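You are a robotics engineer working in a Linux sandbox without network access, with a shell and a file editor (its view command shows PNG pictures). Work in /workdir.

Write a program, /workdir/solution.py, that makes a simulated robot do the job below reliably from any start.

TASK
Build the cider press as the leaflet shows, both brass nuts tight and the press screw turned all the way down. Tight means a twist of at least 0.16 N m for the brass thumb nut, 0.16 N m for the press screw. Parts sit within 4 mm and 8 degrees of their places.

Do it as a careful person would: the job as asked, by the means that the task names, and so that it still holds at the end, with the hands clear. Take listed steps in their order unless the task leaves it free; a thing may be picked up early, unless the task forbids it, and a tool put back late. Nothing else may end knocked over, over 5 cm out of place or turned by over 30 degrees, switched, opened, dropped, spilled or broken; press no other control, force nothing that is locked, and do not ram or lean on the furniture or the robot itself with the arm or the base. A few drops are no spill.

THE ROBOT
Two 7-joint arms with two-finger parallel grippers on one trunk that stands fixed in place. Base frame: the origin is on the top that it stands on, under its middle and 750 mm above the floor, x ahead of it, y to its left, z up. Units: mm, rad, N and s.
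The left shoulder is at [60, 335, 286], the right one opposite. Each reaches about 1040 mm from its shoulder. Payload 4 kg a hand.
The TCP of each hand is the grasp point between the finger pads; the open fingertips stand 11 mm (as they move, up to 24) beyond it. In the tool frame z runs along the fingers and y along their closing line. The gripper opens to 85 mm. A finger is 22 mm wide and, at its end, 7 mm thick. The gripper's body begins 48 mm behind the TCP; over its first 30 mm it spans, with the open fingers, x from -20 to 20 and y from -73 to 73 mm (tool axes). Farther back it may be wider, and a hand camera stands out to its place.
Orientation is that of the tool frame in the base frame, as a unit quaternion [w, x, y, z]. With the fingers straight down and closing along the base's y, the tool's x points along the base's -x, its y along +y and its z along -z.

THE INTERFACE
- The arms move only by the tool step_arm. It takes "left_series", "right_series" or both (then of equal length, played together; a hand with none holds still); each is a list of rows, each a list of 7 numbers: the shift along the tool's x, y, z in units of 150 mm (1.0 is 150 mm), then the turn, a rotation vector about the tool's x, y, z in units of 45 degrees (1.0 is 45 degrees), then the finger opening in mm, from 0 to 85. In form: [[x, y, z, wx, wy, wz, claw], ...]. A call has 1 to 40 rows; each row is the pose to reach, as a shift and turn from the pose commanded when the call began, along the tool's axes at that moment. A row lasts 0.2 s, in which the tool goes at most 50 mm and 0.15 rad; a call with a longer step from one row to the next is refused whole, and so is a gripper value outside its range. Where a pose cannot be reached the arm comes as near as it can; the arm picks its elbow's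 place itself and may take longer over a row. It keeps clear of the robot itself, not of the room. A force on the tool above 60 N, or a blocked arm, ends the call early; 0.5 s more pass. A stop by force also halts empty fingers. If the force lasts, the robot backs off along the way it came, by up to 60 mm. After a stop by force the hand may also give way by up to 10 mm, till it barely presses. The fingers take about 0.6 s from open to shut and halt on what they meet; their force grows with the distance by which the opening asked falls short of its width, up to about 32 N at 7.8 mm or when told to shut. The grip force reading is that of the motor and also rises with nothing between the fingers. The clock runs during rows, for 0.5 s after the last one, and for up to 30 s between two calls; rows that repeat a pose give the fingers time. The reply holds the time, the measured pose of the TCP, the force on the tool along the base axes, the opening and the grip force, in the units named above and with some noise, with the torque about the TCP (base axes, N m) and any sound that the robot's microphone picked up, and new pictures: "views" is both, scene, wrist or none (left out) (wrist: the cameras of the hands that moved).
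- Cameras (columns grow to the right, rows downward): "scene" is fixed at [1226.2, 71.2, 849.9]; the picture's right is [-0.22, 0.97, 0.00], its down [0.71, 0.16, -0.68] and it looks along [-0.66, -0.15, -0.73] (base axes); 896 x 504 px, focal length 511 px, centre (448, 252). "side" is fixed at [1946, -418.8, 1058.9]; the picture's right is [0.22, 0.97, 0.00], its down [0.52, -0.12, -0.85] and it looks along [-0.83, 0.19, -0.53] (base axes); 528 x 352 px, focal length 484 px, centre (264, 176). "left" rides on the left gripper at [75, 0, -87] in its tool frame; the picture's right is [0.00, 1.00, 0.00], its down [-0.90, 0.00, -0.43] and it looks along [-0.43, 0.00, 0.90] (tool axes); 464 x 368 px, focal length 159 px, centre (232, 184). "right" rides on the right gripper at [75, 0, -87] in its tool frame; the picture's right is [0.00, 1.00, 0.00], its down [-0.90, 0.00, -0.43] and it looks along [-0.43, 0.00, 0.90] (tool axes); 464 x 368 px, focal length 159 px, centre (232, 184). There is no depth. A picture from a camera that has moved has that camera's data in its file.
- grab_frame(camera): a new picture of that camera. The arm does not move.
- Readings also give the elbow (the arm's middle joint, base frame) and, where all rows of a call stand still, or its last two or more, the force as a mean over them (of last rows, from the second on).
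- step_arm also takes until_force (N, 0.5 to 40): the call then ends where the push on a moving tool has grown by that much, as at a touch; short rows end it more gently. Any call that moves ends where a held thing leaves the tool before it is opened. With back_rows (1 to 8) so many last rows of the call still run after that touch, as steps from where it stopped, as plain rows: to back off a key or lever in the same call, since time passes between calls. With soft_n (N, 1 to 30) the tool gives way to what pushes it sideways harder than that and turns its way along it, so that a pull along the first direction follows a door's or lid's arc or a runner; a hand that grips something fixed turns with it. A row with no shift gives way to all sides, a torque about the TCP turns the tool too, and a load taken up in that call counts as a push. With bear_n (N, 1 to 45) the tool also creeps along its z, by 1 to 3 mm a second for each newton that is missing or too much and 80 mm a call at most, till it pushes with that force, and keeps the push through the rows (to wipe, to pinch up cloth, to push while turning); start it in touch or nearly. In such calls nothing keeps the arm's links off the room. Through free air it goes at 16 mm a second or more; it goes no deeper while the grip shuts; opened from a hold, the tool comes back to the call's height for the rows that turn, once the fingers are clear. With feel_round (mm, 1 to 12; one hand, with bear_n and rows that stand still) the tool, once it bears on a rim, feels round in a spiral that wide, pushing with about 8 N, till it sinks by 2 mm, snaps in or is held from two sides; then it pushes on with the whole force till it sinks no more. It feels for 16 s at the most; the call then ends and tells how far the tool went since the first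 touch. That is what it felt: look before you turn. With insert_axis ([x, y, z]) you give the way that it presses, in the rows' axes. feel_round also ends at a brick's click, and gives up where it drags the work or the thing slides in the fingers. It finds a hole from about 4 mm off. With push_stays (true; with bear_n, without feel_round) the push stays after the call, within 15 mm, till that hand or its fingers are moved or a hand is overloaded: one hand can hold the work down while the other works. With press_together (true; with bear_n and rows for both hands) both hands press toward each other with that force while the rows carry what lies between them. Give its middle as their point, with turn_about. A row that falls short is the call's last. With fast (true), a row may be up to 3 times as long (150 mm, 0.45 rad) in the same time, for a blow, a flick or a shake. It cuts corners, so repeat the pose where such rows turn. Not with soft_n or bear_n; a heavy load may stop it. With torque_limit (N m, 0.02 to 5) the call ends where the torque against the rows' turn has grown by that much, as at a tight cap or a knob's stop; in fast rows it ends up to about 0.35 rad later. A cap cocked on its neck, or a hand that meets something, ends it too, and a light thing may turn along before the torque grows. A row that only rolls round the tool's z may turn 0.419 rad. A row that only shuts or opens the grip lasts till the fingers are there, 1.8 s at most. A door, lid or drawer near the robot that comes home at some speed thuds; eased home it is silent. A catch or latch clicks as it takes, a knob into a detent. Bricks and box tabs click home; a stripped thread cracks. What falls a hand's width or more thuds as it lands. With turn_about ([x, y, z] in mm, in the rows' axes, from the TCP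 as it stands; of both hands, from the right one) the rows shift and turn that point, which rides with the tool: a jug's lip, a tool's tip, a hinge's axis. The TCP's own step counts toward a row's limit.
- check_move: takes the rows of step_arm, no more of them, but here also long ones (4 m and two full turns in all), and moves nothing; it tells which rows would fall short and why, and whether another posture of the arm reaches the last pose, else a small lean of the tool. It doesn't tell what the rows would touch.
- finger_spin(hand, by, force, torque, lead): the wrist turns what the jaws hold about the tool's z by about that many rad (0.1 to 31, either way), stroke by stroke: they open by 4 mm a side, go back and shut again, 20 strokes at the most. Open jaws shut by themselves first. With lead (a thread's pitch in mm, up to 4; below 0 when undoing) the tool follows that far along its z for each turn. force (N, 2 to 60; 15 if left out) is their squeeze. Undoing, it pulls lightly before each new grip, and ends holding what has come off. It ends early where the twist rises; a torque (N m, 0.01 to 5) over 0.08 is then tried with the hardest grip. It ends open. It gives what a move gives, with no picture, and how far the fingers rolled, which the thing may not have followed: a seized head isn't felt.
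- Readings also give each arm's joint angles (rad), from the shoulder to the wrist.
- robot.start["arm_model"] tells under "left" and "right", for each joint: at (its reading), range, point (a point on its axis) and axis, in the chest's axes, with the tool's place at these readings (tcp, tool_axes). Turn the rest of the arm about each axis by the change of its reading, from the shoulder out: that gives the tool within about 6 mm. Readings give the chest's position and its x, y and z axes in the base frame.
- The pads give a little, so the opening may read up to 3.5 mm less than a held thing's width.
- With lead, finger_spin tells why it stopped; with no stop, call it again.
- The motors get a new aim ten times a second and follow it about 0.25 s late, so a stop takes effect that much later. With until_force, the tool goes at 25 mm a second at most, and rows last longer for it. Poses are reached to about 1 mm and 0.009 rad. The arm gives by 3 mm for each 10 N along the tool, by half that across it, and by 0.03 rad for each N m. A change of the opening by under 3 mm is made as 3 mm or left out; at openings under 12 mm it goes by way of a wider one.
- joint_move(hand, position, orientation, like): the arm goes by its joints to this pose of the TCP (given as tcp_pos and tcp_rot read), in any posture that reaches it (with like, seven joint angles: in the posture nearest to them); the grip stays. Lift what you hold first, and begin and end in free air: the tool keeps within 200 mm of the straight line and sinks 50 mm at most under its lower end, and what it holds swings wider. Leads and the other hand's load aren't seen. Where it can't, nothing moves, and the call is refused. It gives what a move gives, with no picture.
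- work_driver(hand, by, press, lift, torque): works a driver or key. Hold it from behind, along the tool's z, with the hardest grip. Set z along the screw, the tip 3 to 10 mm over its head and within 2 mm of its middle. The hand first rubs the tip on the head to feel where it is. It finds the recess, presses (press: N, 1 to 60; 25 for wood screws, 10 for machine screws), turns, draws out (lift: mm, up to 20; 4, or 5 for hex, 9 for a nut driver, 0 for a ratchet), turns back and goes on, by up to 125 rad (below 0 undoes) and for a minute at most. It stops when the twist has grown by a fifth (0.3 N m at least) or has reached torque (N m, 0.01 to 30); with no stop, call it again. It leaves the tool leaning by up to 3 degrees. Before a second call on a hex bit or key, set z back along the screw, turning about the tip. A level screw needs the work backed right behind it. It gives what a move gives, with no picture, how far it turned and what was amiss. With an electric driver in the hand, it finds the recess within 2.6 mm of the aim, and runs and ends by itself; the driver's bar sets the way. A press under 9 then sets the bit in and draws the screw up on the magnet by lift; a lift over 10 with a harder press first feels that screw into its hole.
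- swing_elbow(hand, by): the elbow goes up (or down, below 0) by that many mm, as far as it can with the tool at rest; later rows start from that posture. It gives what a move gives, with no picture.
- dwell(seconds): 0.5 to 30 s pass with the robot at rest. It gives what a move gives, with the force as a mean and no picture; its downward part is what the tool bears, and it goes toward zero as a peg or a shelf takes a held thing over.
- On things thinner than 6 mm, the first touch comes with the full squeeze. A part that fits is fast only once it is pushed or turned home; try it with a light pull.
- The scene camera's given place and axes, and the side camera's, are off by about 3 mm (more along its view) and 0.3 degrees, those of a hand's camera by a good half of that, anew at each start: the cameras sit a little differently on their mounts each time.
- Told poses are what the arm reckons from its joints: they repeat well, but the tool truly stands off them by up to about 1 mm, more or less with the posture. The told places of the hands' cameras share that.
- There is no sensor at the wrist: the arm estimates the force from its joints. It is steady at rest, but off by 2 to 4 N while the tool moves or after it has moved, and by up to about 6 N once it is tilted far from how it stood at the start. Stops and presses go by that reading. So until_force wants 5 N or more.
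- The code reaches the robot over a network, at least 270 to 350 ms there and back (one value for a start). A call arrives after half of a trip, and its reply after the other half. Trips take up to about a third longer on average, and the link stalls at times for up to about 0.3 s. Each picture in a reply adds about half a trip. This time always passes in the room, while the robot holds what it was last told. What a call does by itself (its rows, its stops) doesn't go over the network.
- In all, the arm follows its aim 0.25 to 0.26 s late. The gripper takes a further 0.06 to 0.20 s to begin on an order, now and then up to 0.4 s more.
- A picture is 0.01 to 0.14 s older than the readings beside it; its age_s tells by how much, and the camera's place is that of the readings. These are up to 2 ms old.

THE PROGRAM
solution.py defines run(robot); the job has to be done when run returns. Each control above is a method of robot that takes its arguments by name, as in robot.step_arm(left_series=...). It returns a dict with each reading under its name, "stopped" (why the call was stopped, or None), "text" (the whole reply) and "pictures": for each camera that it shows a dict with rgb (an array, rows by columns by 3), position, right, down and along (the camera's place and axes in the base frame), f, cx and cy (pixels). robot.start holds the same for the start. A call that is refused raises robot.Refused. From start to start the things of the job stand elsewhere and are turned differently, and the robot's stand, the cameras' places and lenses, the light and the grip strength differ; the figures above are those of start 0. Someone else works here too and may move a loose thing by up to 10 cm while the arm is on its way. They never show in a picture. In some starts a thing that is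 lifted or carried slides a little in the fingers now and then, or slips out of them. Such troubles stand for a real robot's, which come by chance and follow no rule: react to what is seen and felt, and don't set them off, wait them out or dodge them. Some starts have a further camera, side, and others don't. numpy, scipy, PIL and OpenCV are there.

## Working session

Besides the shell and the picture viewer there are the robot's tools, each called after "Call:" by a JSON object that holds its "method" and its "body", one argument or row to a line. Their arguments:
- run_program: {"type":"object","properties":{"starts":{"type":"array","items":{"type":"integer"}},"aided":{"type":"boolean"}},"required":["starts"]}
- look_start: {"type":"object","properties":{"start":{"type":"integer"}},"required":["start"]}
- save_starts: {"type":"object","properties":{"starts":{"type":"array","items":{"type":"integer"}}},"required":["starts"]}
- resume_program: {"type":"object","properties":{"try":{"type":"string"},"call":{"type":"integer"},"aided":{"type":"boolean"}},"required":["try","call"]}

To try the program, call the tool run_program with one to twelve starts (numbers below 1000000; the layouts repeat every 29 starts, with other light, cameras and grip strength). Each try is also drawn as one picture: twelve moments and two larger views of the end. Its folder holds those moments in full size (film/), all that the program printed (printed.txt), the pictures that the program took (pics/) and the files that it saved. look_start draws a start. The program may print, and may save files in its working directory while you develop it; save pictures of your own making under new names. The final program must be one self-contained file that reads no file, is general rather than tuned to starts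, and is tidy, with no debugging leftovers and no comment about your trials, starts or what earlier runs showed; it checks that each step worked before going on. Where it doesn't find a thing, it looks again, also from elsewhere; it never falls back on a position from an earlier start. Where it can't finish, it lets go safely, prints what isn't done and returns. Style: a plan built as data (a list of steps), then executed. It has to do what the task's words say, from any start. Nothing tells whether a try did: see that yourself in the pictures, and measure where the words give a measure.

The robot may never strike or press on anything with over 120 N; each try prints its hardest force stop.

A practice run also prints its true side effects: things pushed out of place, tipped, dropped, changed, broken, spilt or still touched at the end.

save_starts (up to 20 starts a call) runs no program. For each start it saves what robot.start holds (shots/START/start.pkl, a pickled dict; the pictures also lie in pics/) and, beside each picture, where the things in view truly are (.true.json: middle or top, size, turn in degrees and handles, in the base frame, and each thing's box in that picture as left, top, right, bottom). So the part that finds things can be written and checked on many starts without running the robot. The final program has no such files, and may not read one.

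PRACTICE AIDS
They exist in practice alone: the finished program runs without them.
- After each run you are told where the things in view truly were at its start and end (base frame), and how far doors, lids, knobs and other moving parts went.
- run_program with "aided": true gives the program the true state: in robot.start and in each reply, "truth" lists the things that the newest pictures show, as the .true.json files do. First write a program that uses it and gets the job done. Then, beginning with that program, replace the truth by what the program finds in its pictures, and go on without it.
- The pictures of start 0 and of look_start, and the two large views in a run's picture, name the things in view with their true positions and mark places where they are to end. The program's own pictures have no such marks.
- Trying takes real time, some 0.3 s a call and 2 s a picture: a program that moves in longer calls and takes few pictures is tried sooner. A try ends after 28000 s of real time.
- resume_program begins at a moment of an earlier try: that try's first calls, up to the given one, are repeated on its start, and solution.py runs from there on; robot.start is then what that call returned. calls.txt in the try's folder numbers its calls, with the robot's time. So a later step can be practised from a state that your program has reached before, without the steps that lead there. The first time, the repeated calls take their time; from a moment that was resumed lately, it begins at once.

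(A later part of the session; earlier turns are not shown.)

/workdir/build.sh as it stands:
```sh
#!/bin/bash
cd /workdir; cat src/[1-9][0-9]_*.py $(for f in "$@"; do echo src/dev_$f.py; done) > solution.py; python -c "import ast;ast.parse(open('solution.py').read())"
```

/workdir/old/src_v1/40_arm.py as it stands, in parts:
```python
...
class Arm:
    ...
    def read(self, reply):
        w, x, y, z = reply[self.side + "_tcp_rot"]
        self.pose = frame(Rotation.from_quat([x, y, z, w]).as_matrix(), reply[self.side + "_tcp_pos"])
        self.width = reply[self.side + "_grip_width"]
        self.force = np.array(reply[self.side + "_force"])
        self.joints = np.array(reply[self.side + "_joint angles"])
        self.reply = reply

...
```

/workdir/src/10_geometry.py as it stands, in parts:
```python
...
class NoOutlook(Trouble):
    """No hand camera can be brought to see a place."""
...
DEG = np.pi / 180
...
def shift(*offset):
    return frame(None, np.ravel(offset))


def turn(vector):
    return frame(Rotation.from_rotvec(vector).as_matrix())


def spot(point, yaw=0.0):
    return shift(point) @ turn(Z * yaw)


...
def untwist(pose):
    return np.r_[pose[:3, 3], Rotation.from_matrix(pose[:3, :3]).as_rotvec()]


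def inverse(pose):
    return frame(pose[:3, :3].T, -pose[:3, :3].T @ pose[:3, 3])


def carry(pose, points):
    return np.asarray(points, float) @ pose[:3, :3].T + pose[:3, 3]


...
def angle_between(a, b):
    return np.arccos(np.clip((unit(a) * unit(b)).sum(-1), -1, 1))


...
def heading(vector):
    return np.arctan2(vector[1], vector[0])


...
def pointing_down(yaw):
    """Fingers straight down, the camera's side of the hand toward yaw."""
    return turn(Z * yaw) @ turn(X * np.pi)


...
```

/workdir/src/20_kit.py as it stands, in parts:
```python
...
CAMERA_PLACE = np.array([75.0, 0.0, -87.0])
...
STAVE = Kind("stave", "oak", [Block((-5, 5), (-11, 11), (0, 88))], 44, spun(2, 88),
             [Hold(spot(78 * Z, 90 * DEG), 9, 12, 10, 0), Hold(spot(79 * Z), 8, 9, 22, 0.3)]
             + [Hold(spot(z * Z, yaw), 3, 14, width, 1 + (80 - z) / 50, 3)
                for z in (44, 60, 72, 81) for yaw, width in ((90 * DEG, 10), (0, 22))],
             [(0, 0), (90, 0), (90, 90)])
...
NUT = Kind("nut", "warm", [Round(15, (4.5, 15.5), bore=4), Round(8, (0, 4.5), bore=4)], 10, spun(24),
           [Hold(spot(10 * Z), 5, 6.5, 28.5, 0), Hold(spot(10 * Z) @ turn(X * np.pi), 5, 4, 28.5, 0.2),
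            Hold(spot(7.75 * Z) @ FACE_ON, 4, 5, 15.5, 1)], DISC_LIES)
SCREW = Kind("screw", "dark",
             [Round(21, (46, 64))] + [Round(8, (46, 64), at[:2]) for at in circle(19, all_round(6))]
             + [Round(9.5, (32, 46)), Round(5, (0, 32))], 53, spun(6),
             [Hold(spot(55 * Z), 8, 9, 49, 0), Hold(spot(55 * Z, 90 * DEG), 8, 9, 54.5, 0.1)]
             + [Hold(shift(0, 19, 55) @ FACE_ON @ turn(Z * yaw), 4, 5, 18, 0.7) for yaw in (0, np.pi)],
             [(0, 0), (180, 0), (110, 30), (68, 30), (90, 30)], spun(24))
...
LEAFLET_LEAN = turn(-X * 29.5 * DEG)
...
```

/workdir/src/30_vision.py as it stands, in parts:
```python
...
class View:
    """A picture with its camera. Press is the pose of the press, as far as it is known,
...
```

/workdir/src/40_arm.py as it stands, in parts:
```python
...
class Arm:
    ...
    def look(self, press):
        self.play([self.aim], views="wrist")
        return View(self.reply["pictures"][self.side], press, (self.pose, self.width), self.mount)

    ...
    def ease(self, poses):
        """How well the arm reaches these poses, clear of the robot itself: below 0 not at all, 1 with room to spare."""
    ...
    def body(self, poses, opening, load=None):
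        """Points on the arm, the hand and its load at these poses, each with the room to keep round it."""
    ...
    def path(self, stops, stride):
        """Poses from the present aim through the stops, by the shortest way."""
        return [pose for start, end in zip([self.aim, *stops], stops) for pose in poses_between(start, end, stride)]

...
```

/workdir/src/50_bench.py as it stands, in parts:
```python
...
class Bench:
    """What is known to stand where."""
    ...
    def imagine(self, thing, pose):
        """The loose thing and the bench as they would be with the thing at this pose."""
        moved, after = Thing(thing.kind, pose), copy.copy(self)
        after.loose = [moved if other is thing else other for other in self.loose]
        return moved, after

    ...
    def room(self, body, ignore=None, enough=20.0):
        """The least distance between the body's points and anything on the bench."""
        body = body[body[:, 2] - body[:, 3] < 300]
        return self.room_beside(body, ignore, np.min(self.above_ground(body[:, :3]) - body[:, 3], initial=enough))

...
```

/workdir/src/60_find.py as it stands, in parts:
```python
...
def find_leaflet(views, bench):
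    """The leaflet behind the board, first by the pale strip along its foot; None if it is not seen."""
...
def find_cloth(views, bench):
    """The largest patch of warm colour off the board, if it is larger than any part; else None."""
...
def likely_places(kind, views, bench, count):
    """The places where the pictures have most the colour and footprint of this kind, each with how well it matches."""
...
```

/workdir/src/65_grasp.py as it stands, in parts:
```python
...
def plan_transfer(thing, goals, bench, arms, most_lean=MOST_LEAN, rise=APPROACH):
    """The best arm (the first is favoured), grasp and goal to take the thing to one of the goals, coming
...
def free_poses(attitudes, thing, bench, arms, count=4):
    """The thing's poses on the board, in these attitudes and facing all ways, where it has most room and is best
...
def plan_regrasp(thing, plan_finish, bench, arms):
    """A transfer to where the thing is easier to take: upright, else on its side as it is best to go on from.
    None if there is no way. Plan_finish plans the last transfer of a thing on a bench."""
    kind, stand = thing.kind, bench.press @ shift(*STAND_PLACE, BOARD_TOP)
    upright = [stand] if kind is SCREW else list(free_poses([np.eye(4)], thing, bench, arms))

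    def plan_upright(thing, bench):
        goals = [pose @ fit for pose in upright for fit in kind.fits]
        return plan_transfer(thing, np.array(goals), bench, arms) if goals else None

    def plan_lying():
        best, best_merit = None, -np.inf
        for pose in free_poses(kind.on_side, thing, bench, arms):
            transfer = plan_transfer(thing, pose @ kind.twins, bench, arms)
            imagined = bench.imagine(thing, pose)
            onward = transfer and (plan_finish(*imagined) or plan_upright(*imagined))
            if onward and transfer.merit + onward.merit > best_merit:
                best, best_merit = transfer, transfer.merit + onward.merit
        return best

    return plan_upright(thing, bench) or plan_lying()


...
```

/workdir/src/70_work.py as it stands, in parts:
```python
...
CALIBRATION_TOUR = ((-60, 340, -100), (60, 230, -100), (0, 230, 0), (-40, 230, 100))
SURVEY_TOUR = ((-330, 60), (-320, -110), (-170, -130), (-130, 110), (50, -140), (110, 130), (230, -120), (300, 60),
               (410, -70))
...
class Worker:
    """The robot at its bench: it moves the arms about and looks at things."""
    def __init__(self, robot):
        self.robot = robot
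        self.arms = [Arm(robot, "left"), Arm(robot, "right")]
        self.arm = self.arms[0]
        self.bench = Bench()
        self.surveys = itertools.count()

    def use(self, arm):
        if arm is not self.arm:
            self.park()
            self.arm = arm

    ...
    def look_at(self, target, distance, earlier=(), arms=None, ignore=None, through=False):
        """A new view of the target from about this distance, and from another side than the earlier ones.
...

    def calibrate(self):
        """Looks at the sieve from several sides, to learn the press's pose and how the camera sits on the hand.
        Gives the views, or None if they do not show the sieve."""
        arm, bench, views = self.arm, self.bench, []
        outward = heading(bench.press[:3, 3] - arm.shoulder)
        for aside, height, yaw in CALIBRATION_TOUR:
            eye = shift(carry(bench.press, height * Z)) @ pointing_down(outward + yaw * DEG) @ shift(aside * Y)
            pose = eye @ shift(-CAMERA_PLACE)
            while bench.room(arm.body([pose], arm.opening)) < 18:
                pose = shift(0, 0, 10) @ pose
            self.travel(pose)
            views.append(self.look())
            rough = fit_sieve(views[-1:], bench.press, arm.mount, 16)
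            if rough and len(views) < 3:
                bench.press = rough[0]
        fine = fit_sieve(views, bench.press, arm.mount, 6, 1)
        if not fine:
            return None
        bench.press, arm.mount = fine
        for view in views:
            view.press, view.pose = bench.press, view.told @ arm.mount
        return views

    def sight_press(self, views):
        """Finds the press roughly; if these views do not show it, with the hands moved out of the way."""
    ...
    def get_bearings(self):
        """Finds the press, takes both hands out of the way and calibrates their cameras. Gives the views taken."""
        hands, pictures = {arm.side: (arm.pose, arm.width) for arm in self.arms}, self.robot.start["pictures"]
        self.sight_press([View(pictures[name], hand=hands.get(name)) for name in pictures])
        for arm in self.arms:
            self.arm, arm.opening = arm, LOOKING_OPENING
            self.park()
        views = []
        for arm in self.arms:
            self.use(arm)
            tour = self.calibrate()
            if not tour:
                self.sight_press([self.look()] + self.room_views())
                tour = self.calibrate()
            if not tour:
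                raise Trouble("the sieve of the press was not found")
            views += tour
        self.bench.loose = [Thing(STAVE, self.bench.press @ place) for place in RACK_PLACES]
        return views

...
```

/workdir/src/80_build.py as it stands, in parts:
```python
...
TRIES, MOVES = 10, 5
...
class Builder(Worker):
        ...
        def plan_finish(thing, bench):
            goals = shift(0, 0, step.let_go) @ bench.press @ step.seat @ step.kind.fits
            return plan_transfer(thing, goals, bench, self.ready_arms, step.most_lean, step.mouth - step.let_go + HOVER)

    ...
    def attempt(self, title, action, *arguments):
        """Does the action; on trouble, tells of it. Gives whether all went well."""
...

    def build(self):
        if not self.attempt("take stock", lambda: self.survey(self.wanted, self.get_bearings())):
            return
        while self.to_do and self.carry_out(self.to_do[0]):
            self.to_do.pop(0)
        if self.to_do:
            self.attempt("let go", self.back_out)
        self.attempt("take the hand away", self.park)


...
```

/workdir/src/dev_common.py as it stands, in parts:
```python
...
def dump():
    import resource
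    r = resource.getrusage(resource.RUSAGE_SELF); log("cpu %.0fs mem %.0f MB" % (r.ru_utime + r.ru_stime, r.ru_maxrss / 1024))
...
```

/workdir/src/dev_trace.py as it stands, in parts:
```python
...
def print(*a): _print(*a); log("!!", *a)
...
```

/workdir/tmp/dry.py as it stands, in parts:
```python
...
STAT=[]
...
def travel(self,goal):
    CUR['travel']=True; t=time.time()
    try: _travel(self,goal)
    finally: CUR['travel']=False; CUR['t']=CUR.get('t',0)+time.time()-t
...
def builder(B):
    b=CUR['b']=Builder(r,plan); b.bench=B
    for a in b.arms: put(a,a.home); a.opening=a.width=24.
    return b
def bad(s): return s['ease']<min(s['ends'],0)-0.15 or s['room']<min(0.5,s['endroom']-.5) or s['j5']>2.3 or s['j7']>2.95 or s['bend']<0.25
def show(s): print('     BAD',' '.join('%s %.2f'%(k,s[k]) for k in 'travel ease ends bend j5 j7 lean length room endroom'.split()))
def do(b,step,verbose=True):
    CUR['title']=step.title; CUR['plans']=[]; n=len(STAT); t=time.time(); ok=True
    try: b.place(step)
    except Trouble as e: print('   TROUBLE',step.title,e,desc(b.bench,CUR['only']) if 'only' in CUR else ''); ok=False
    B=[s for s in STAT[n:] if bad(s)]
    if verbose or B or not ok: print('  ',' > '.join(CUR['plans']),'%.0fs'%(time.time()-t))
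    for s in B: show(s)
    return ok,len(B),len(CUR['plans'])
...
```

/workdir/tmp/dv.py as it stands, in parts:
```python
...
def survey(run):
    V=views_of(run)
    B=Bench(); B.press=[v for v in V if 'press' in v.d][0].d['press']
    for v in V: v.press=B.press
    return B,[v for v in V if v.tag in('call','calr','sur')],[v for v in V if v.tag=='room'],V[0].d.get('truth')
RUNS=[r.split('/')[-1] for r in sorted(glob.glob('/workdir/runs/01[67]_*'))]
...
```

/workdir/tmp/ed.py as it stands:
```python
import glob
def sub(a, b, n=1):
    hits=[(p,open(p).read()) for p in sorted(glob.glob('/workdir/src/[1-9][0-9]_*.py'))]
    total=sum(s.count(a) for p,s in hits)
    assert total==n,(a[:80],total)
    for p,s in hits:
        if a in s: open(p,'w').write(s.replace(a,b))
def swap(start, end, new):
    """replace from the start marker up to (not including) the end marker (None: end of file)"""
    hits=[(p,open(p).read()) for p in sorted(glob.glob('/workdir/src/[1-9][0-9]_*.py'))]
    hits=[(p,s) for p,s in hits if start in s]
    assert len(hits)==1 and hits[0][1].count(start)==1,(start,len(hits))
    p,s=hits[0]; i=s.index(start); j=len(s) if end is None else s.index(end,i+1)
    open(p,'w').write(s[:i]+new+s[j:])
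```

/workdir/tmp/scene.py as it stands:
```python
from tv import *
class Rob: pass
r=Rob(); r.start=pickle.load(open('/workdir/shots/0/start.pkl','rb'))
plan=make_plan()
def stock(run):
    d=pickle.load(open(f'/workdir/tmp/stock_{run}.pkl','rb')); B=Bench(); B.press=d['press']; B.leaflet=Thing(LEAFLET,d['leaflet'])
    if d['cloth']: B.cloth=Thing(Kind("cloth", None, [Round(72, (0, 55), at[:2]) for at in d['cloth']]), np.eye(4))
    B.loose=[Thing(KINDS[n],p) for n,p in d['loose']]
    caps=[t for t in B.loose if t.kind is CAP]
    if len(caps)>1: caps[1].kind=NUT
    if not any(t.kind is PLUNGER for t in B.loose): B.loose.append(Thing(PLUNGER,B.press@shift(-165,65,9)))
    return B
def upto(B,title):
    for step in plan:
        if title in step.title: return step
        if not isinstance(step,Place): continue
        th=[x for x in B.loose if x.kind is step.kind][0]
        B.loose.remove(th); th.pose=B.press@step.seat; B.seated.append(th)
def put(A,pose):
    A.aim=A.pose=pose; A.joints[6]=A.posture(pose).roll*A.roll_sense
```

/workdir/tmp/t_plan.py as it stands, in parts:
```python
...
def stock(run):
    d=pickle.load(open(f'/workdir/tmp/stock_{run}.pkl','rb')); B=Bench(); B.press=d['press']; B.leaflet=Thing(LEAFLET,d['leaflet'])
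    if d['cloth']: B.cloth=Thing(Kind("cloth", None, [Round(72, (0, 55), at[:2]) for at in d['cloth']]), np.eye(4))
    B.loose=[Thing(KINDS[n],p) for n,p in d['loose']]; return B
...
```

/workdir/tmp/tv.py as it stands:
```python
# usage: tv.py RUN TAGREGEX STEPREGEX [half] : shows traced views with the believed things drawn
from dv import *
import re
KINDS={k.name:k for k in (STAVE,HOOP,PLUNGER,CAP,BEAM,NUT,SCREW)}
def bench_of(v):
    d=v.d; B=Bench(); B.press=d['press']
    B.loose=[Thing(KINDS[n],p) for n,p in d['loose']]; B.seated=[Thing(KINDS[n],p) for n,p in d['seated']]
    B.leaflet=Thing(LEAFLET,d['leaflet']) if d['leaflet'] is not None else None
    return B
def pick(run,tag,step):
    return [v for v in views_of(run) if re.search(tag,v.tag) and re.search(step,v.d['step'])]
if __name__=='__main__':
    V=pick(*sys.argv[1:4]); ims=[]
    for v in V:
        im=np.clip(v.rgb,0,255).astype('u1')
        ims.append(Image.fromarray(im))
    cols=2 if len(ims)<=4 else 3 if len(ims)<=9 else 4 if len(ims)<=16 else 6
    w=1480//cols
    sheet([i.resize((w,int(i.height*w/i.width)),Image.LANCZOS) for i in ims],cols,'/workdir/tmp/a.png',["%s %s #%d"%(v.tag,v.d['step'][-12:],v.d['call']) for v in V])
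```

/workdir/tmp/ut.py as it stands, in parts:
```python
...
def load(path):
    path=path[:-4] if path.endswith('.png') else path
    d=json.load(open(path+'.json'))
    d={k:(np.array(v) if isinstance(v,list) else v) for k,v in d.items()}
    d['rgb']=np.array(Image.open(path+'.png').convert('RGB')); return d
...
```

```bash
cd /workdir && grep -n "def spot" -A6 src/10_geometry.py; grep -n "def pointing_down" -A5 src/10_geometry.py; python - <<'EOF'
import sys; sys.path.insert(0,'tmp')
from ed import *
swap("    def calibrate(self):", "            views.append(self.look())\n            rough", '''    def over_press(self, aside, height, yaw):
        """A pose with the camera over the press: higher where something is in the way, leaning where the reach asks."""
        arm, middle = self.arm, self.bench.press[:3, 3]
        for lean, rise in itertools.product((0, 10, -10, 20, -20, 30, 40), range(0, 200, 10)):
            eye = spot(middle, heading(middle - arm.shoulder)) @ turn(-Y * lean * DEG) @ shift(0, 0, height + rise)
            pose = eye @ pointing_down(yaw * DEG) @ shift(aside * Y - CAMERA_PLACE)
            if arm.ease(pose) > 0.1 and self.bench.room(arm.body([pose], arm.opening)) >= 18:
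                return pose
        raise NoOutlook(f"the {arm.side} hand cannot be brought over the press")

    def calibrate(self):
        """Looks at the sieve from several sides, to learn the press's pose and how the camera sits on the hand.
        Gives the views, or None if they do not show the sieve."""
        arm, bench, views = self.arm, self.bench, []
        for stop in CALIBRATION_TOUR:
            self.travel(self.over_press(*stop))
''')
sub('''        self.bench = Bench()
        self.surveys = itertools.count()
''','''        self.bench = Bench()
        self.surveys = itertools.count()
        hands = {arm.side: (arm.pose, arm.width) for arm in self.arms}
        self.first_views = [View(picture, hand=hands.get(name)) for name, picture in robot.start["pictures"].items()]
''')
sub('''        hands, pictures = {arm.side: (arm.pose, arm.width) for arm in self.arms}, self.robot.start["pictures"]
        self.sight_press([View(pictures[name], hand=hands.get(name)) for name in pictures])
''','''        self.sight_press(self.first_views)
''')
sub('''    def build(self):
        if not self.attempt("take stock", lambda: self.survey(self.wanted, self.get_bearings())):
            return
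''','''    def take_stock(self):
        self.survey(self.wanted, self.get_bearings())

    def build(self):
        if not any(self.attempt("take stock", self.take_stock) for _ in range(TRIES)):
            return
''')
EOF
awk 'length>120' src/[1-9]*.py
cat > tmp/dry2.py <<'EOF'
# dry run with the whole bench shifted: dry2.py run x y  (press centre)
from dry import *
def shifted(run,x,y):
    B=stock(run); M=shift(x-B.press[0,3],y-B.press[1,3],0)
    B.press=M@B.press
    for t in B.loose+[B.leaflet]+([B.cloth] if B.cloth else []): t.pose=M@t.pose
    return B
mode=sys.argv[1]
for spec in sys.argv[2:]:
    k,x,y=map(int,spec.split(',')); B=shifted(RUNS[k],x,y); b=builder(B); print(RUNS[k],x,y)
    leaf,loose,cloth=B.leaflet,B.loose,B.cloth; B.leaflet=B.cloth=None; B.loose=[]
    n=len(STAT)
    for arm in b.arms:
        b.use(arm); o=[]
        for stop in CALIBRATION_TOUR:
            p=b.over_press(*stop); b.travel(p); o.append('%.0f/%.0f/%.1f'%(angle_between(p[:3,2],-Z)/DEG,np.linalg.norm(carry(p,CAMERA_PLACE)-B.press[:3,3]),arm.ease(p)))
        print('  ',arm.side,o)
    miss=0
    for place in SURVEY_TOUR:
        try: b.look_at(carry(B.press,(*place,45)),260,through=True)
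        except NoOutlook: miss+=1
    print('   survey misses',miss)
    for s in STAT[n:]:
        if bad(s): show(s)
    B.leaflet,B.loose,B.cloth=leaf,loose,cloth
    if mode=='full':
        for step in plan:
            if isinstance(step,Place): do(b,step,step.kind is not STAVE)
            elif B.seated[-1].kind is step.kind:
                th=B.seated[-1]; tr=plan_transfer(th,th.pose@step.kind.twins,B,b.ready_arms,0.0); print('   tighten',tr and (tr.arm.side,round(tr.merit,2)))
EOF
cd tmp; (OMP_NUM_THREADS=1 timeout 560 python -u dry2.py cal 1,484,11 1,449,46 1,484,81 1,520,117 1,555,152 1,520,46 1,449,-25 1,414,11 1,555,81 1,520,-25 > cal.txt 2>&1 &  OMP_NUM_THREADS=1 timeout 560 python -u dry2.py full 0,520,117 1,520,117 2,520,117 > full.txt 2>&1; wait); cat cal.txt full.txt
```

```text
48:def spot(point, yaw=0.0):
49-    return shift(point) @ turn(Z * yaw)
50-
51-
52-def twist(values):
53-    """The pose of a shift and a rotation vector, given as six numbers."""
54-    return shift(values[:3]) @ turn(values[3:])
100:def pointing_down(yaw):
101-    """Fingers straight down, the camera's side of the hand toward yaw."""
102-    return turn(Z * yaw) @ turn(X * np.pi)
103-
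104-
105-def spaced(low, high, step):
017_start29 484 11
   left ['0/345/0.9', '0/286/1.0', '0/230/1.0', '0/313/1.0']
   right ['0/345/0.6', '0/238/1.0', '0/310/1.0', '0/233/1.0']
   survey misses 0
017_start29 449 46
   left ['0/345/1.0', '0/286/0.9', '0/230/0.9', '0/313/0.9']
   right ['0/345/0.7', '0/238/1.0', '0/310/1.0', '0/233/1.0']
   survey misses 0
017_start29 484 81
   left ['0/345/1.0', '0/267/1.0', '0/230/1.0', '0/313/1.0']
   right ['10/345/1.0', '0/238/1.0', '0/310/1.0', '0/233/1.0']
   survey misses 0
017_start29 520 117
   left ['0/345/1.0', '0/257/1.0', '0/230/1.0', '0/313/1.0']
   right ['10/345/0.6', '0/238/1.0', '0/310/1.0', '0/233/1.0']
   survey misses 0
017_start29 555 152
   left ['0/345/1.0', '0/247/1.0', '0/230/1.0', '0/313/1.0']
   right ['20/345/1.0', '0/238/0.8', '0/310/0.9', '0/233/0.4']
   survey misses 0
017_start29 520 46
   left ['0/345/0.7', '0/267/1.0', '0/230/1.0', '0/313/1.0']
   right ['10/345/1.0', '0/238/1.0', '0/310/1.0', '0/233/1.0']
   survey misses 0
017_start29 449 -25
   left ['0/345/0.9', '0/286/1.0', '0/230/1.0', '0/313/1.0']
   right ['0/345/1.0', '0/238/1.0', '0/310/0.7', '0/233/1.0']
   survey misses 0
017_start29 414 11
   left ['0/345/1.0', '0/286/0.9', '0/230/0.9', '0/313/0.9']
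   right ['0/345/1.0', '0/238/1.0', '0/310/0.7', '0/233/1.0']
   survey misses 0
017_start29 555 81
   left ['0/345/0.5', '0/267/1.0', '0/230/1.0', '0/313/1.0']
   right ['10/345/0.6', '0/238/1.0', '0/310/1.0', '0/233/1.0']
   survey misses 0
017_start29 520 -25
   left ['0/345/0.1', '0/286/1.0', '0/230/1.0', '0/313/1.0']
   right ['0/345/0.5', '0/238/1.0', '0/310/1.0', '0/233/1.0']
   survey misses 0
016_start10 520 117
   left ['0/345/1.0', '0/257/1.0', '0/230/1.0', '0/313/1.0']
   right ['10/345/0.6', '0/238/1.0', '0/310/1.0', '0/233/1.0']
   survey misses 0
   hoop(265,52,17 t0 a-160) l w6 z6.0 0/0 e1.00/1.00 6s
   plunger(-165,65,21 t0 a-40) l w30 z57.0 0/0 e1.00/1.00 4s
   cap(292,-134,17 t0 a55) l w32 z6.3 20/20 e1.00/1.00 6s
   beam(265,-61,18 t0 a-111) l w34 z4.4 10/10 e0.98/1.00 5s
   TROUBLE put nut 1 on there is no way to take the nut 
    17s
   nut(117,-163,15 t58 a-95) r w28 z13.0 15/60 e0.33/0.71 > nut(210,-50,19 t0 a0) l w28 z3.5 0/0 e1.00/1.00 9s
   tighten ('left', np.float64(0.9))
   screw(-59,-148,33 t92 a118) l w49 z48.6 52/47 e0.72/1.00 8s
   tighten ('left', np.float64(0.89))
017_start29 520 117
   left ['0/345/1.0', '0/257/1.0', '0/230/1.0', '0/313/1.0']
   right ['10/345/0.6', '0/238/1.0', '0/310/1.0', '0/233/1.0']
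   survey misses 0
   hoop(266,52,17 t0 a140) l w6 z6.0 0/0 e1.00/1.00 5s
   plunger(-165,64,21 t0 a-28) l w30 z57.0 0/0 e1.00/1.00 3s
   cap(282,-153,17 t0 a46) l w32 z10.5 47/47 e1.00/1.00 8s
   beam(266,-60,18 t0 a-129) r w34 z9.6 40/40 e0.22/1.00 > beam(150,-90,18 t0 a0) r w34 z8.0 30/30 e0.68/0.35 15s
   TROUBLE put nut 1 on the nut could not be stood upright 
   nut(412,-51,12 t28 a-7) l w28 z15.0 30/54 e0.52/0.93 > nut(270,-10,19 t0 a0) l w28 z5.4 10/10 e1.00/1.00 > nut(210,-50,19 t0 a0) l w28 z5.4 10/10 e1.00/1.00 > nut(210,-50,19 t0 a0) l w28 z5.4 10/10 e1.00/1.00 > nut(210,-50,19 t0 a0) l w28 z5.4 10/10 e1.00/1.00 26s
   TROUBLE put nut 2 on the nut could not be stood upright 
   nut(210,-50,19 t0 a0) l w28 z5.4 10/10 e1.00/1.00 > nut(210,-50,19 t0 a0) l w28 z5.4 10/10 e1.00/1.00 > nut(210,-50,19 t0 a0) l w28 z5.4 10/10 e1.00/1.00 > nut(210,-50,19 t0 a0) l w28 z5.4 10/10 e1.00/1.00 > nut(210,-50,19 t0 a0) l w28 z5.4 10/10 e1.00/1.00 32s
   screw(-181,-22,34 t91 a83) r w54 z50.1 31/60 e1.00/1.00 9s
   tighten ('left', np.float64(0.79))
017_start33 520 117
   left ['0/345/1.0', '0/257/1.0', '0/230/1.0', '0/313/1.0']
   right ['10/345/0.6', '0/238/1.0', '0/310/1.0', '0/233/1.0']
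   survey misses 0
   hoop(265,53,17 t0 a-116) l w6 z6.0 0/0 e1.00/1.00 5s
   plunger(-165,65,21 t0 a-62) l w30 z57.0 0/0 e1.00/1.00 7s
   cap(148,-122,17 t0 a-22) l w32 z4.4 10/10 e1.00/1.00 6s
   beam(265,-60,18 t0 a-53) l w34 z4.4 10/10 e0.98/1.00 4s
   nut(66,-165,11 t14 a-87) l w28 z9.0 16/30 e1.00/1.00 > nut(210,-50,19 t0 a0) l w28 z3.5 0/0 e1.00/1.00 8s
   tighten ('left', np.float64(0.9))
   nut(312,-116,19 t0 a4) l w28 z7.3 20/20 e1.00/1.00 > nut(210,-50,19 t0 a0) l w28 z3.5 0/0 e1.00/1.00 7s
   tighten ('left', np.float64(0.9))
   screw(-64,181,25 t68 a157) l w49 z55.5 30/60 e1.00/1.00 6s
   tighten ('left', np.float64(0.89))
```

```bash
cd /workdir/tmp && cat > l25.py <<'EOF'
from scene import *
st=pickle.load(open('/workdir/shots/25/start.pkl','rb')); r.start=st
w=Worker(r); B=w.bench; B.press=spot((520.3,116.2,0),0.789)
V=w.first_views
for v in V: v.press=B.press
B.leaflet=find_leaflet(V,B); print('leaflet',B.leaflet and untwist(inverse(B.press)@B.leaflet.pose@inverse(LEAFLET_LEAN)))
B.cloth=find_cloth(V,B); print(B.cloth and carry(inverse(B.press),B.cloth.middle))
for p,m in likely_places(NUT,V,B,8): print(carry(inverse(B.press),p),m)
for run in RUNS:
    S=stock(run); print(run,S.press[:2,3].round(),untwist(inverse(S.press)@S.leaflet.pose@inverse(LEAFLET_LEAN)))
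pickle.dump(dict(leaflet=B.leaflet and B.leaflet.pose),open('l25.pkl','wb'))
EOF
OMP_NUM_THREADS=1 timeout 500 python -u l25.py; ls -la /workdir/runs/031_*/views.pkl /workdir/runs/02[78]*/views.pkl
```

```text
leaflet None
[466.05 267.85  27.5 ]
[ 406.5 -117.     0. ] 0.6440103650093079
[ 238.5 -145.     0. ] 0.631493330001831
[ 137. -124.    0.] 0.5264893174171448
[-475.5   44.     0. ] 0.3782016932964325
[-391.5  -40.     0. ] 0.368793249130249
[-384.5  114.     0. ] 0.3659982681274414
[-395.   23.    0.] 0.35764798521995544
[-475.5  110.5    0. ] 0.35646137595176697
016_start10 [484.  11.] [-29.21 194.55   4.05  -0.01   0.    -0.19]
017_start29 [483.  10.] [-70.68 218.19   3.3    0.01  -0.    -0.25]
017_start33 [484.  11.] [-16.49 217.02   4.59  -0.    -0.     0.06]
017_start35 [484.  11.] [ -3.84 207.4    3.21   0.01  -0.    -0.17]
017_start38 [484.  82.] [-105.02  192.76    3.15    0.01    0.     -0.1 ]
017_start41 [485.  81.] [-92.97 194.89   2.27  -0.01   0.    -0.12]
017_start42 [484.  10.] [-27.53 201.4    3.83  -0.     0.     0.1 ]
017_start46 [484.  11.] [-13.46 210.09   3.82   0.     0.     0.  ]
017_start48 [485.  10.] [-39.72 201.43   5.13  -0.01  -0.    -0.16]
017_start52 [484.  11.] [-15.7  215.92   3.48  -0.    -0.    -0.17]
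017_start55 [484.  11.] [-45.98 185.14   4.14   0.01   0.     0.05]
-rw-r--r-- 1 agent agent 24651756 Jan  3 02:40 /workdir/runs/027_start11/views.pkl
-rw-r--r-- 1 agent agent 28640981 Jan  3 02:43 /workdir/runs/027_start13/views.pkl
-rw-r--r-- 1 agent agent 23101495 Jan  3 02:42 /workdir/runs/027_start19/views.pkl
-rw-r--r-- 1 agent agent 31225833 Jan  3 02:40 /workdir/runs/027_start23/views.pkl
-rw-r--r-- 1 agent agent 34325970 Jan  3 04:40 /workdir/runs/028_start14/views.pkl
-rw-r--r-- 1 agent agent 35361820 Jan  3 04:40 /workdir/runs/028_start15/views.pkl
-rw-r--r-- 1 agent agent 23614581 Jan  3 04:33 /workdir/runs/028_start16/views.pkl
-rw-r--r-- 1 agent agent 23101446 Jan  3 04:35 /workdir/runs/028_start26/views.pkl
-rw-r--r-- 1 agent agent 31226048 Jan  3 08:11 /workdir/runs/031_start21/views.pkl
-rw-r--r-- 1 agent agent 23101465 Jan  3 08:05 /workdir/runs/031_start22/views.pkl
-rw-r--r-- 1 agent agent        0 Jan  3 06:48 /workdir/runs/031_start25/views.pkl
-rw-r--r-- 1 agent agent 43486123 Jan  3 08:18 /workdir/runs/031_start27/views.pkl
-rw-r--r-- 1 agent agent 21033538 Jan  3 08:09 /workdir/runs/031_start28/views.pkl
-rw-r--r-- 1 agent agent 38979902 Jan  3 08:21 /workdir/runs/031_start53/views.pkl
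```

```bash
cd /workdir && python - <<'EOF'
import sys; sys.path.insert(0,'tmp')
from ed import *
sub('''    upright = [stand] if kind is SCREW else list(free_poses([np.eye(4)], thing, bench, arms))
''','''    upright = [stand] if kind is SCREW else free_poses([np.eye(4)], thing, bench, arms, 7)
    upright = [pose for pose in upright if plan_finish(*bench.imagine(thing, pose))]
''')
EOF
cd tmp; python - <<'EOF'
s=open('dry2.py').read()
s=s.replace("""    for t in B.loose+[B.leaflet]+([B.cloth] if B.cloth else []): t.pose=M@t.pose
""","""    for t in B.loose+([B.cloth] if B.cloth else []): t.pose=M@t.pose
    v=B.press[:3,1]; B.leaflet.pose=(M if os.environ.get('LEAF') else shift(v*(v@M[:3,3])))@B.leaflet.pose
""")
open('dry2.py','w').write(s)
EOF
(LEAF=1 OMP_NUM_THREADS=1 timeout 560 python -u dry2.py full 1,520,117 0,520,117 > cal.txt 2>&1 &  OMP_NUM_THREADS=1 timeout 560 python -u dry2.py full 0,520,117 1,520,117 4,520,117 5,555,152 > full.txt 2>&1; wait); cat cal.txt full.txt | grep -vE "^   (left|right) |survey|tighten"
```

```text
017_start29 520 117
   hoop(266,52,17 t0 a140) l w6 z6.0 0/0 e1.00/1.00 5s
   plunger(-165,64,21 t0 a-28) l w30 z57.0 0/0 e1.00/1.00 4s
   cap(282,-153,17 t0 a46) l w32 z10.5 47/47 e1.00/1.00 8s
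   beam(266,-60,18 t0 a-129) r w34 z9.6 40/40 e0.22/1.00 > beam(150,-90,18 t0 a0) r w34 z8.0 30/30 e0.68/0.35 21s
   nut(412,-51,12 t28 a-7) l w28 z15.0 30/54 e0.52/0.93 > nut(310,50,19 t0 a0) l w28 z3.5 0/0 e1.00/1.00 11s
   TROUBLE put nut 2 on there is no way to take the nut 
    21s
   screw(-181,-22,34 t91 a83) r w54 z50.1 31/60 e1.00/1.00 10s
016_start10 520 117
   hoop(265,52,17 t0 a-160) l w6 z6.0 0/0 e1.00/1.00 6s
   plunger(-165,65,21 t0 a-40) l w30 z57.0 0/0 e1.00/1.00 3s
   cap(292,-134,17 t0 a55) l w32 z6.3 20/20 e1.00/1.00 5s
   beam(265,-61,18 t0 a-111) l w34 z4.4 10/10 e0.98/1.00 5s
   TROUBLE put nut 1 on there is no way to take the nut 
    20s
   nut(117,-163,15 t58 a-95) r w28 z13.0 15/60 e0.33/0.71 > nut(210,-50,19 t0 a0) l w28 z3.5 0/0 e1.00/1.00 10s
   screw(-59,-148,33 t92 a118) l w49 z48.6 52/47 e0.72/1.00 8s
016_start10 520 117
   hoop(265,52,17 t0 a-160) l w6 z6.0 0/0 e1.00/1.00 5s
   plunger(-165,65,21 t0 a-40) l w30 z57.0 0/0 e1.00/1.00 3s
   cap(292,-134,17 t0 a55) l w32 z6.3 20/20 e1.00/1.00 5s
   beam(265,-61,18 t0 a-111) l w34 z4.4 10/10 e0.98/1.00 4s
   nut(428,-131,10 t0 a-40) l w28 z10.6 40/40 e0.34/1.00 > nut(210,-50,19 t0 a0) l w28 z3.5 0/0 e1.00/1.00 9s
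   nut(117,-163,15 t58 a-95) l w28 z13.0 15/60 e0.82/0.81 > nut(270,-10,19 t0 a0) l w28 z3.5 0/0 e1.00/1.00 8s
   screw(-59,-148,33 t92 a118) l w49 z48.6 52/47 e0.72/1.00 9s
017_start29 520 117
   hoop(266,52,17 t0 a140) l w6 z6.0 0/0 e1.00/1.00 6s
   plunger(-165,64,21 t0 a-28) l w30 z57.0 0/0 e1.00/1.00 4s
   cap(282,-153,17 t0 a46) l w32 z6.3 20/20 e0.89/1.00 5s
   beam(266,-60,18 t0 a-129) l w34 z4.4 10/10 e0.97/1.00 4s
   nut(412,-51,12 t28 a-7) l w28 z12.4 26/54 e1.00/0.93 > nut(270,-10,19 t0 a0) l w28 z3.5 0/0 e0.99/1.00 10s
   nut(357,-159,15 t34 a-93) l w28 z13.0 28/60 e0.70/0.81 > nut(270,-10,19 t0 a0) l w28 z3.5 0/0 e0.99/1.00 10s
   screw(-181,-22,34 t91 a83) r w54 z50.1 31/60 e1.00/1.00 9s
017_start38 520 117
   hoop(264,52,17 t0 a177) l w6 z6.0 0/0 e1.00/1.00 6s
   plunger(-165,65,21 t0 a-86) l w30 z57.0 0/0 e1.00/1.00 3s
   cap(44,-147,17 t0 a-46) l w32 z2.5 0/0 e0.93/1.00 4s
   beam(429,-98,9 t0 a124) l w22 z12.0 60/60 e0.96/0.44 11s
   nut(312,-111,19 t0 a-34) l w28 z7.3 20/20 e1.00/1.00 > nut(210,-50,19 t0 a0) l w28 z3.5 0/0 e1.00/1.00 9s
   nut(105,-164,14 t52 a-87) l w28 z13.0 14/60 e1.00/0.83 > nut(310,50,19 t0 a0) l w28 z3.5 0/0 e1.00/1.00 8s
   screw(-172,-98,33 t89 a83) r w54 z50.1 29/60 e1.00/1.00 8s
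017_start41 555 152
   hoop(286,66,17 t0 a-37) l w6 z6.0 0/0 e1.00/1.00 5s
   plunger(-165,65,21 t0 a57) l w30 z57.0 0/0 e1.00/1.00 6s
   cap(46,-144,17 t0 a-153) l w32 z2.5 0/0 e0.68/1.00 7s
   beam(263,-58,18 t0 a2) l w34 z6.3 20/20 e1.00/1.00 7s
   nut(328,-116,19 t0 a-12) l w28 z11.5 47/47 e1.00/1.00 > nut(210,-10,19 t0 a0) l w28 z3.5 0/0 e1.00/1.00 11s
   nut(274,-140,19 t0 a-107) l w28 z11.5 47/47 e1.00/1.00 > nut(210,-10,19 t0 a0) l w28 z3.5 0/0 e1.00/1.00 11s
```

```bash
cd /workdir && rm -rf src_v5 && cp -r src src_v5 && ./build.sh common trace
```

```text
(no output)
```

Call:
{"method": "run_program", "body": {
  "starts": [54,32,34,37,30,31]
}}

```text
start 54: the program ran to its end; ended at 1995 s after 546 calls; force stops 0; side effects: none; picture: runs/032_start54/film.png
truly, at the start (base frame, mm): oak stave middle [318.0, -198.0, 53.0], turned 45.0 degrees; oak stave middle [348.0, -168.0, 53.0], turned 45.0 degrees; oak stave middle [378.0, -139.0, 53.0], turned 45.0 degrees; oak stave middle [407.0, -109.0, 53.0], turned 45.0 degrees; oak stave middle [276.0, -156.0, 53.0], turned 45.0 degrees; oak stave middle [305.0, -126.0, 53.0], turned 45.0 degrees; oak stave middle [335.0, -96.0, 53.0], turned 45.0 degrees; oak stave middle [365.0, -66.0, 53.0], turned 45.0 degrees; oak stave middle [233.0, -113.0, 53.0], turned 45.0 degrees; oak stave middle [263.0, -83.0, 53.0], turned 45.0 degrees; oak stave middle [293.0, -54.0, 53.0], turned 45.0 degrees; oak stave middle [322.0, -24.0, 53.0], turned 45.0 degrees; iron hoop middle [670.0, 341.0, 17.0], turned 45.0 degrees; oak plunger middle [357.0, 46.0, 53.0], turned 45.0 degrees; thrust cap middle [706.0, 129.0, 17.0], turned -48.0 degrees; press beam middle [751.0, 260.0, 18.0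], turned 45.0 degrees
truly, at the end (base frame, mm): oak stave middle [494.0, 71.0, 71.0], turned 60.0 degrees; oak stave middle [474.0, 143.0, 71.0], turned -30.0 degrees; oak stave middle [573.0, 117.0, 71.0], turned -180.0 degrees; oak stave middle [547.0, 162.0, 71.0], turned 60.0 degrees; oak stave middle [467.0, 116.0, 71.0], turned 0.0 degrees; oak stave middle [547.0, 71.0, 71.0], turned 120.0 degrees; oak stave middle [494.0, 163.0, 71.0], turned 120.0 degrees; oak stave middle [566.0, 143.0, 71.0], turned 30.0 degrees; oak stave middle [520.0, 64.0, 71.0], turned 90.0 degrees; oak stave middle [473.0, 90.0, 71.0], turned -150.0 degrees; oak stave middle [566.0, 90.0, 71.0], turned 150.0 degrees; iron hoop middle [519.0, 117.0, 100.0], turned 45.0 degrees; oak plunger middle [521.0, 117.0, 86.0], turned 176.0 degrees; thrust cap middle [521.0, 117.0, 128.0], turned -5.0 degrees; press beam middle [520.0, 117.0, 159.0], turned -135.0 degrees; brass thumb nut middle [459.0, 56.0, 173.0], turned 22.0 degrees
put nut 2 on: no nut was found
The press is built.

start 32: the program ran to its end; ended at 1660 s after 430 calls; force stops 0; side effects: none; picture: runs/032_start32/film.png
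truly, at the start (base frame, mm): oak stave middle [247.0, -269.0, 53.0], turned 45.0 degrees; oak stave middle [277.0, -239.0, 53.0], turned 45.0 degrees; oak stave middle [307.0, -209.0, 53.0], turned 45.0 degrees; oak stave middle [337.0, -180.0, 53.0], turned 45.0 degrees; oak stave middle [205.0, -226.0, 53.0], turned 45.0 degrees; oak stave middle [235.0, -197.0, 53.0], turned 45.0 degrees; oak stave middle [264.0, -167.0, 53.0], turned 45.0 degrees; oak stave middle [294.0, -137.0, 53.0], turned 45.0 degrees; oak stave middle [163.0, -184.0, 53.0], turned 45.0 degrees; oak stave middle [192.0, -154.0, 53.0], turned 45.0 degrees; oak stave middle [222.0, -124.0, 53.0], turned 45.0 degrees; oak stave middle [252.0, -95.0, 53.0], turned 45.0 degrees; iron hoop middle [600.0, 270.0, 17.0], turned 45.0 degrees; oak plunger middle [286.0, -25.0, 53.0], turned 45.0 degrees; thrust cap middle [707.0, 89.0, 17.0], turned -37.0 degrees; press beam middle [680.0, 190.0, 18.0], turned 45.0 degrees
truly, at the end (base frame, mm): oak stave middle [423.0, 0.0, 71.0], turned -120.0 degrees; oak stave middle [404.0, 73.0, 71.0], turned -30.0 degrees; oak stave middle [502.0, 47.0, 71.0], turned -180.0 degrees; oak stave middle [476.0, 92.0, 71.0], turned 60.0 degrees; oak stave middle [396.0, 46.0, 71.0], turned 0.0 degrees; oak stave middle [476.0, 1.0, 71.0], turned 120.0 degrees; oak stave middle [423.0, 92.0, 71.0], turned -60.0 degrees; oak stave middle [495.0, 72.0, 71.0], turned 30.0 degrees; oak stave middle [449.0, -7.0, 71.0], turned 90.0 degrees; oak stave middle [403.0, 20.0, 71.0], turned -150.0 degrees; oak stave middle [495.0, 20.0, 71.0], turned 150.0 degrees; iron hoop middle [449.0, 46.0, 100.0], turned -135.0 degrees; oak plunger middle [448.0, 46.0, 86.0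], turned -90.0 degrees; thrust cap middle [448.0, 47.0, 128.0], turned -10.0 degrees; press beam middle [449.0, 46.0, 160.0], turned 45.0 degrees; brass thumb nut middle [388.0, -15.0, 173.0], turned -121.0 degrees
The press is built.

start 34: the program ran to its end; ended at 1763 s after 462 calls; force stops 0; side effects: none; picture: runs/032_start34/film.png
truly, at the start (base frame, mm): oak stave middle [283.0, -304.0, 53.0], turned 45.0 degrees; oak stave middle [313.0, -274.0, 53.0], turned 45.0 degrees; oak stave middle [342.0, -245.0, 53.0], turned 45.0 degrees; oak stave middle [372.0, -215.0, 53.0], turned 45.0 degrees; oak stave middle [241.0, -262.0, 53.0], turned 45.0 degrees; oak stave middle [270.0, -232.0, 53.0], turned 45.0 degrees; oak stave middle [300.0, -202.0, 53.0], turned 45.0 degrees; oak stave middle [330.0, -172.0, 53.0], turned 45.0 degrees; oak stave middle [198.0, -219.0, 53.0], turned 45.0 degrees; oak stave middle [228.0, -189.0, 53.0], turned 45.0 degrees; oak stave middle [257.0, -160.0, 53.0], turned 45.0 degrees; oak stave middle [287.0, -130.0, 53.0], turned 45.0 degrees; iron hoop middle [635.0, 235.0, 17.0], turned 45.0 degrees; oak plunger middle [322.0, -60.0, 53.0], turned 45.0 degrees; thrust cap middle [728.0, 22.0, 14.0], turned -57.0 degrees; press beam middle [716.0, 154.0, 18.0], turned 45.0 degrees
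truly, at the end (base frame, mm): oak stave middle [458.0, -35.0, 71.0], turned 60.0 degrees; oak stave middle [438.0, 38.0, 71.0], turned -30.0 degrees; oak stave middle [537.0, 10.0, 71.0], turned 180.0 degrees; oak stave middle [510.0, 57.0, 71.0], turned 60.0 degrees; oak stave middle [432.0, 11.0, 71.0], turned 0.0 degrees; oak stave middle [511.0, -34.0, 71.0], turned 120.0 degrees; oak stave middle [458.0, 57.0, 71.0], turned -60.0 degrees; oak stave middle [530.0, 37.0, 71.0], turned 30.0 degrees; oak stave middle [485.0, -42.0, 71.0], turned 90.0 degrees; oak stave middle [438.0, -15.0, 71.0], turned 30.0 degrees; oak stave middle [530.0, -16.0, 71.0], turned 150.0 degrees; oak stave middle [485.0, 64.0, 71.0], turned 90.0 degrees; iron hoop middle [484.0, 11.0, 100.0], turned 45.0 degrees; oak plunger middle [486.0, 11.0, 86.0], turned 45.0 degrees; thrust cap middle [486.0, 11.0, 128.0], turned 102.0 degrees; press beam middle [484.0, 11.0, 159.0], turned -135.0 degrees
The press is built.

start 37: the program ran to its end; ended at 1800 s after 480 calls; force stops 0; side effects: none; picture: runs/032_start37/film.png
truly, at the start (base frame, mm): oak stave middle [283.0, -304.0, 53.0], turned 45.0 degrees; oak stave middle [313.0, -274.0, 53.0], turned 45.0 degrees; oak stave middle [342.0, -245.0, 53.0], turned 45.0 degrees; oak stave middle [372.0, -215.0, 53.0], turned 45.0 degrees; oak stave middle [241.0, -262.0, 53.0], turned 45.0 degrees; oak stave middle [270.0, -232.0, 53.0], turned 45.0 degrees; oak stave middle [300.0, -202.0, 53.0], turned 45.0 degrees; oak stave middle [330.0, -172.0, 53.0], turned 45.0 degrees; oak stave middle [198.0, -219.0, 53.0], turned 45.0 degrees; oak stave middle [228.0, -189.0, 53.0], turned 45.0 degrees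; oak stave middle [257.0, -160.0, 53.0], turned 45.0 degrees; oak stave middle [287.0, -130.0, 53.0], turned 45.0 degrees; iron hoop middle [635.0, 235.0, 17.0], turned 45.0 degrees; oak plunger middle [322.0, -60.0, 53.0], turned 45.0 degrees; thrust cap middle [690.0, 24.0, 17.0], turned -43.0 degrees; press beam middle [716.0, 154.0, 18.0], turned 45.0 degrees
truly, at the end (base frame, mm): oak stave middle [458.0, -36.0, 71.0], turned 60.0 degrees; oak stave middle [439.0, 37.0, 71.0], turned -30.0 degrees; oak stave middle [538.0, 11.0, 71.0], turned 180.0 degrees; oak stave middle [511.0, 56.0, 71.0], turned 60.0 degrees; oak stave middle [431.0, 10.0, 71.0], turned 0.0 degrees; oak stave middle [511.0, -35.0, 71.0], turned 120.0 degrees; oak stave middle [459.0, 57.0, 71.0], turned -60.0 degrees; oak stave middle [531.0, 37.0, 71.0], turned 30.0 degrees; oak stave middle [485.0, -43.0, 71.0], turned 90.0 degrees; oak stave middle [439.0, -16.0, 71.0], turned 30.0 degrees; oak stave middle [531.0, -16.0, 71.0], turned 150.0 degrees; oak stave middle [484.0, 63.0, 71.0], turned 90.0 degrees; iron hoop middle [484.0, 11.0, 100.0], turned 45.0 degrees; oak plunger middle [484.0, 11.0, 86.0], turned -95.0 degrees; thrust cap middle [485.0, 11.0, 128.0], turned 42.0 degrees; press beam middle [485.0, 10.0, 159.0], turned 45.0 degrees
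The press is built.

start 30: the program ran to its end; ended at 1831 s after 491 calls; force stops 0; side effects: none; picture: runs/032_start30/film.png
truly, at the start (base frame, mm): oak stave middle [283.0, -233.0, 53.0], turned 45.0 degrees; oak stave middle [313.0, -204.0, 53.0], turned 45.0 degrees; oak stave middle [342.0, -174.0, 53.0], turned 45.0 degrees; oak stave middle [372.0, -144.0, 53.0], turned 45.0 degrees; oak stave middle [240.0, -191.0, 53.0], turned 45.0 degrees; oak stave middle [270.0, -161.0, 53.0], turned 45.0 degrees; oak stave middle [300.0, -132.0, 53.0], turned 45.0 degrees; oak stave middle [330.0, -102.0, 53.0], turned 45.0 degrees; oak stave middle [198.0, -148.0, 53.0], turned 45.0 degrees; oak stave middle [228.0, -119.0, 53.0], turned 45.0 degrees; oak stave middle [257.0, -89.0, 53.0], turned 45.0 degrees; oak stave middle [287.0, -59.0, 53.0], turned 45.0 degrees; iron hoop middle [635.0, 305.0, 17.0], turned 45.0 degrees; oak plunger middle [322.0, 11.0, 53.0], turned 45.0 degrees; thrust cap middle [693.0, 120.0, 17.0], turned 45.0 degrees; press beam middle [716.0, 225.0, 18.0], turned 45.0 degrees
truly, at the end (base frame, mm): oak stave middle [458.0, 36.0, 71.0], turned 60.0 degrees; oak stave middle [438.0, 108.0, 71.0], turned -30.0 degrees; oak stave middle [537.0, 82.0, 71.0], turned 180.0 degrees; oak stave middle [510.0, 127.0, 71.0], turned 60.0 degrees; oak stave middle [432.0, 81.0, 71.0], turned 0.0 degrees; oak stave middle [511.0, 36.0, 71.0], turned 120.0 degrees; oak stave middle [458.0, 127.0, 71.0], turned -60.0 degrees; oak stave middle [530.0, 108.0, 71.0], turned 30.0 degrees; oak stave middle [485.0, 28.0, 71.0], turned 90.0 degrees; oak stave middle [438.0, 55.0, 71.0], turned 30.0 degrees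; oak stave middle [530.0, 55.0, 71.0], turned 150.0 degrees; iron hoop middle [484.0, 82.0, 100.0], turned 45.0 degrees; oak plunger middle [484.0, 82.0, 86.0], turned 35.0 degrees; thrust cap middle [484.0, 82.0, 128.0], turned -39.0 degrees; press beam middle [484.0, 81.0, 159.0], turned -135.0 degrees; brass thumb nut middle [423.0, 21.0, 173.0], turned 23.0 degrees
put the hoop over the posts: the hoop is no longer where it was
The press is built.

start 31: the program ran to its end; ended at 1996 s after 548 calls; force stops 0; side effects: none; picture: runs/032_start31/film.png
truly, at the start (base frame, mm): oak stave middle [283.0, -304.0, 53.0], turned 45.0 degrees; oak stave middle [313.0, -274.0, 53.0], turned 45.0 degrees; oak stave middle [342.0, -245.0, 53.0], turned 45.0 degrees; oak stave middle [372.0, -215.0, 53.0], turned 45.0 degrees; oak stave middle [241.0, -262.0, 53.0], turned 45.0 degrees; oak stave middle [270.0, -232.0, 53.0], turned 45.0 degrees; oak stave middle [300.0, -202.0, 53.0], turned 45.0 degrees; oak stave middle [330.0, -172.0, 53.0], turned 45.0 degrees; oak stave middle [198.0, -219.0, 53.0], turned 45.0 degrees; oak stave middle [228.0, -189.0, 53.0], turned 45.0 degrees; oak stave middle [257.0, -160.0, 53.0], turned 45.0 degrees; oak stave middle [287.0, -130.0, 53.0], turned 45.0 degrees; iron hoop middle [635.0, 235.0, 17.0], turned 45.0 degrees; oak plunger middle [322.0, -60.0, 53.0], turned 45.0 degrees; thrust cap middle [674.0, -33.0, 14.0], turned -143.0 degrees; press beam middle [716.0, 154.0, 18.0], turned 45.0 degrees
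truly, at the end (base frame, mm): oak stave middle [458.0, -35.0, 71.0], turned 60.0 degrees; oak stave middle [439.0, 37.0, 71.0], turned -30.0 degrees; oak stave middle [538.0, 10.0, 71.0], turned 180.0 degrees; oak stave middle [431.0, 11.0, 71.0], turned 0.0 degrees; oak stave middle [511.0, -35.0, 71.0], turned 120.0 degrees; oak stave middle [459.0, 56.0, 71.0], turned -60.0 degrees; oak stave middle [530.0, 37.0, 71.0], turned 30.0 degrees; oak stave middle [484.0, -43.0, 71.0], turned 90.0 degrees; oak stave middle [531.0, -16.0, 71.0], turned 150.0 degrees; oak stave middle [484.0, 64.0, 71.0], turned 90.0 degrees; iron hoop middle [484.0, 11.0, 100.0], turned 45.0 degrees; oak plunger middle [485.0, 10.0, 86.0], turned 45.0 degrees; thrust cap middle [485.0, 9.0, 128.0], turned 167.0 degrees; press beam middle [484.0, 10.0, 160.0], turned 45.0 degrees; brass thumb nut middle [424.0, -50.0, 173.0], turned 65.0 degrees; brass thumb nut middle [545.0, 71.0, 173.0], turned -33.0 degrees
put the hoop over the posts: the left arm was stopped: stopped in row 7 (left hand): the force on the tool changed by as much as was asked; the commanded pose now lies on the row's line, as far along as the tool got
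put the beam on the posts: the beam slipped out of the fingers
The press is built.
```

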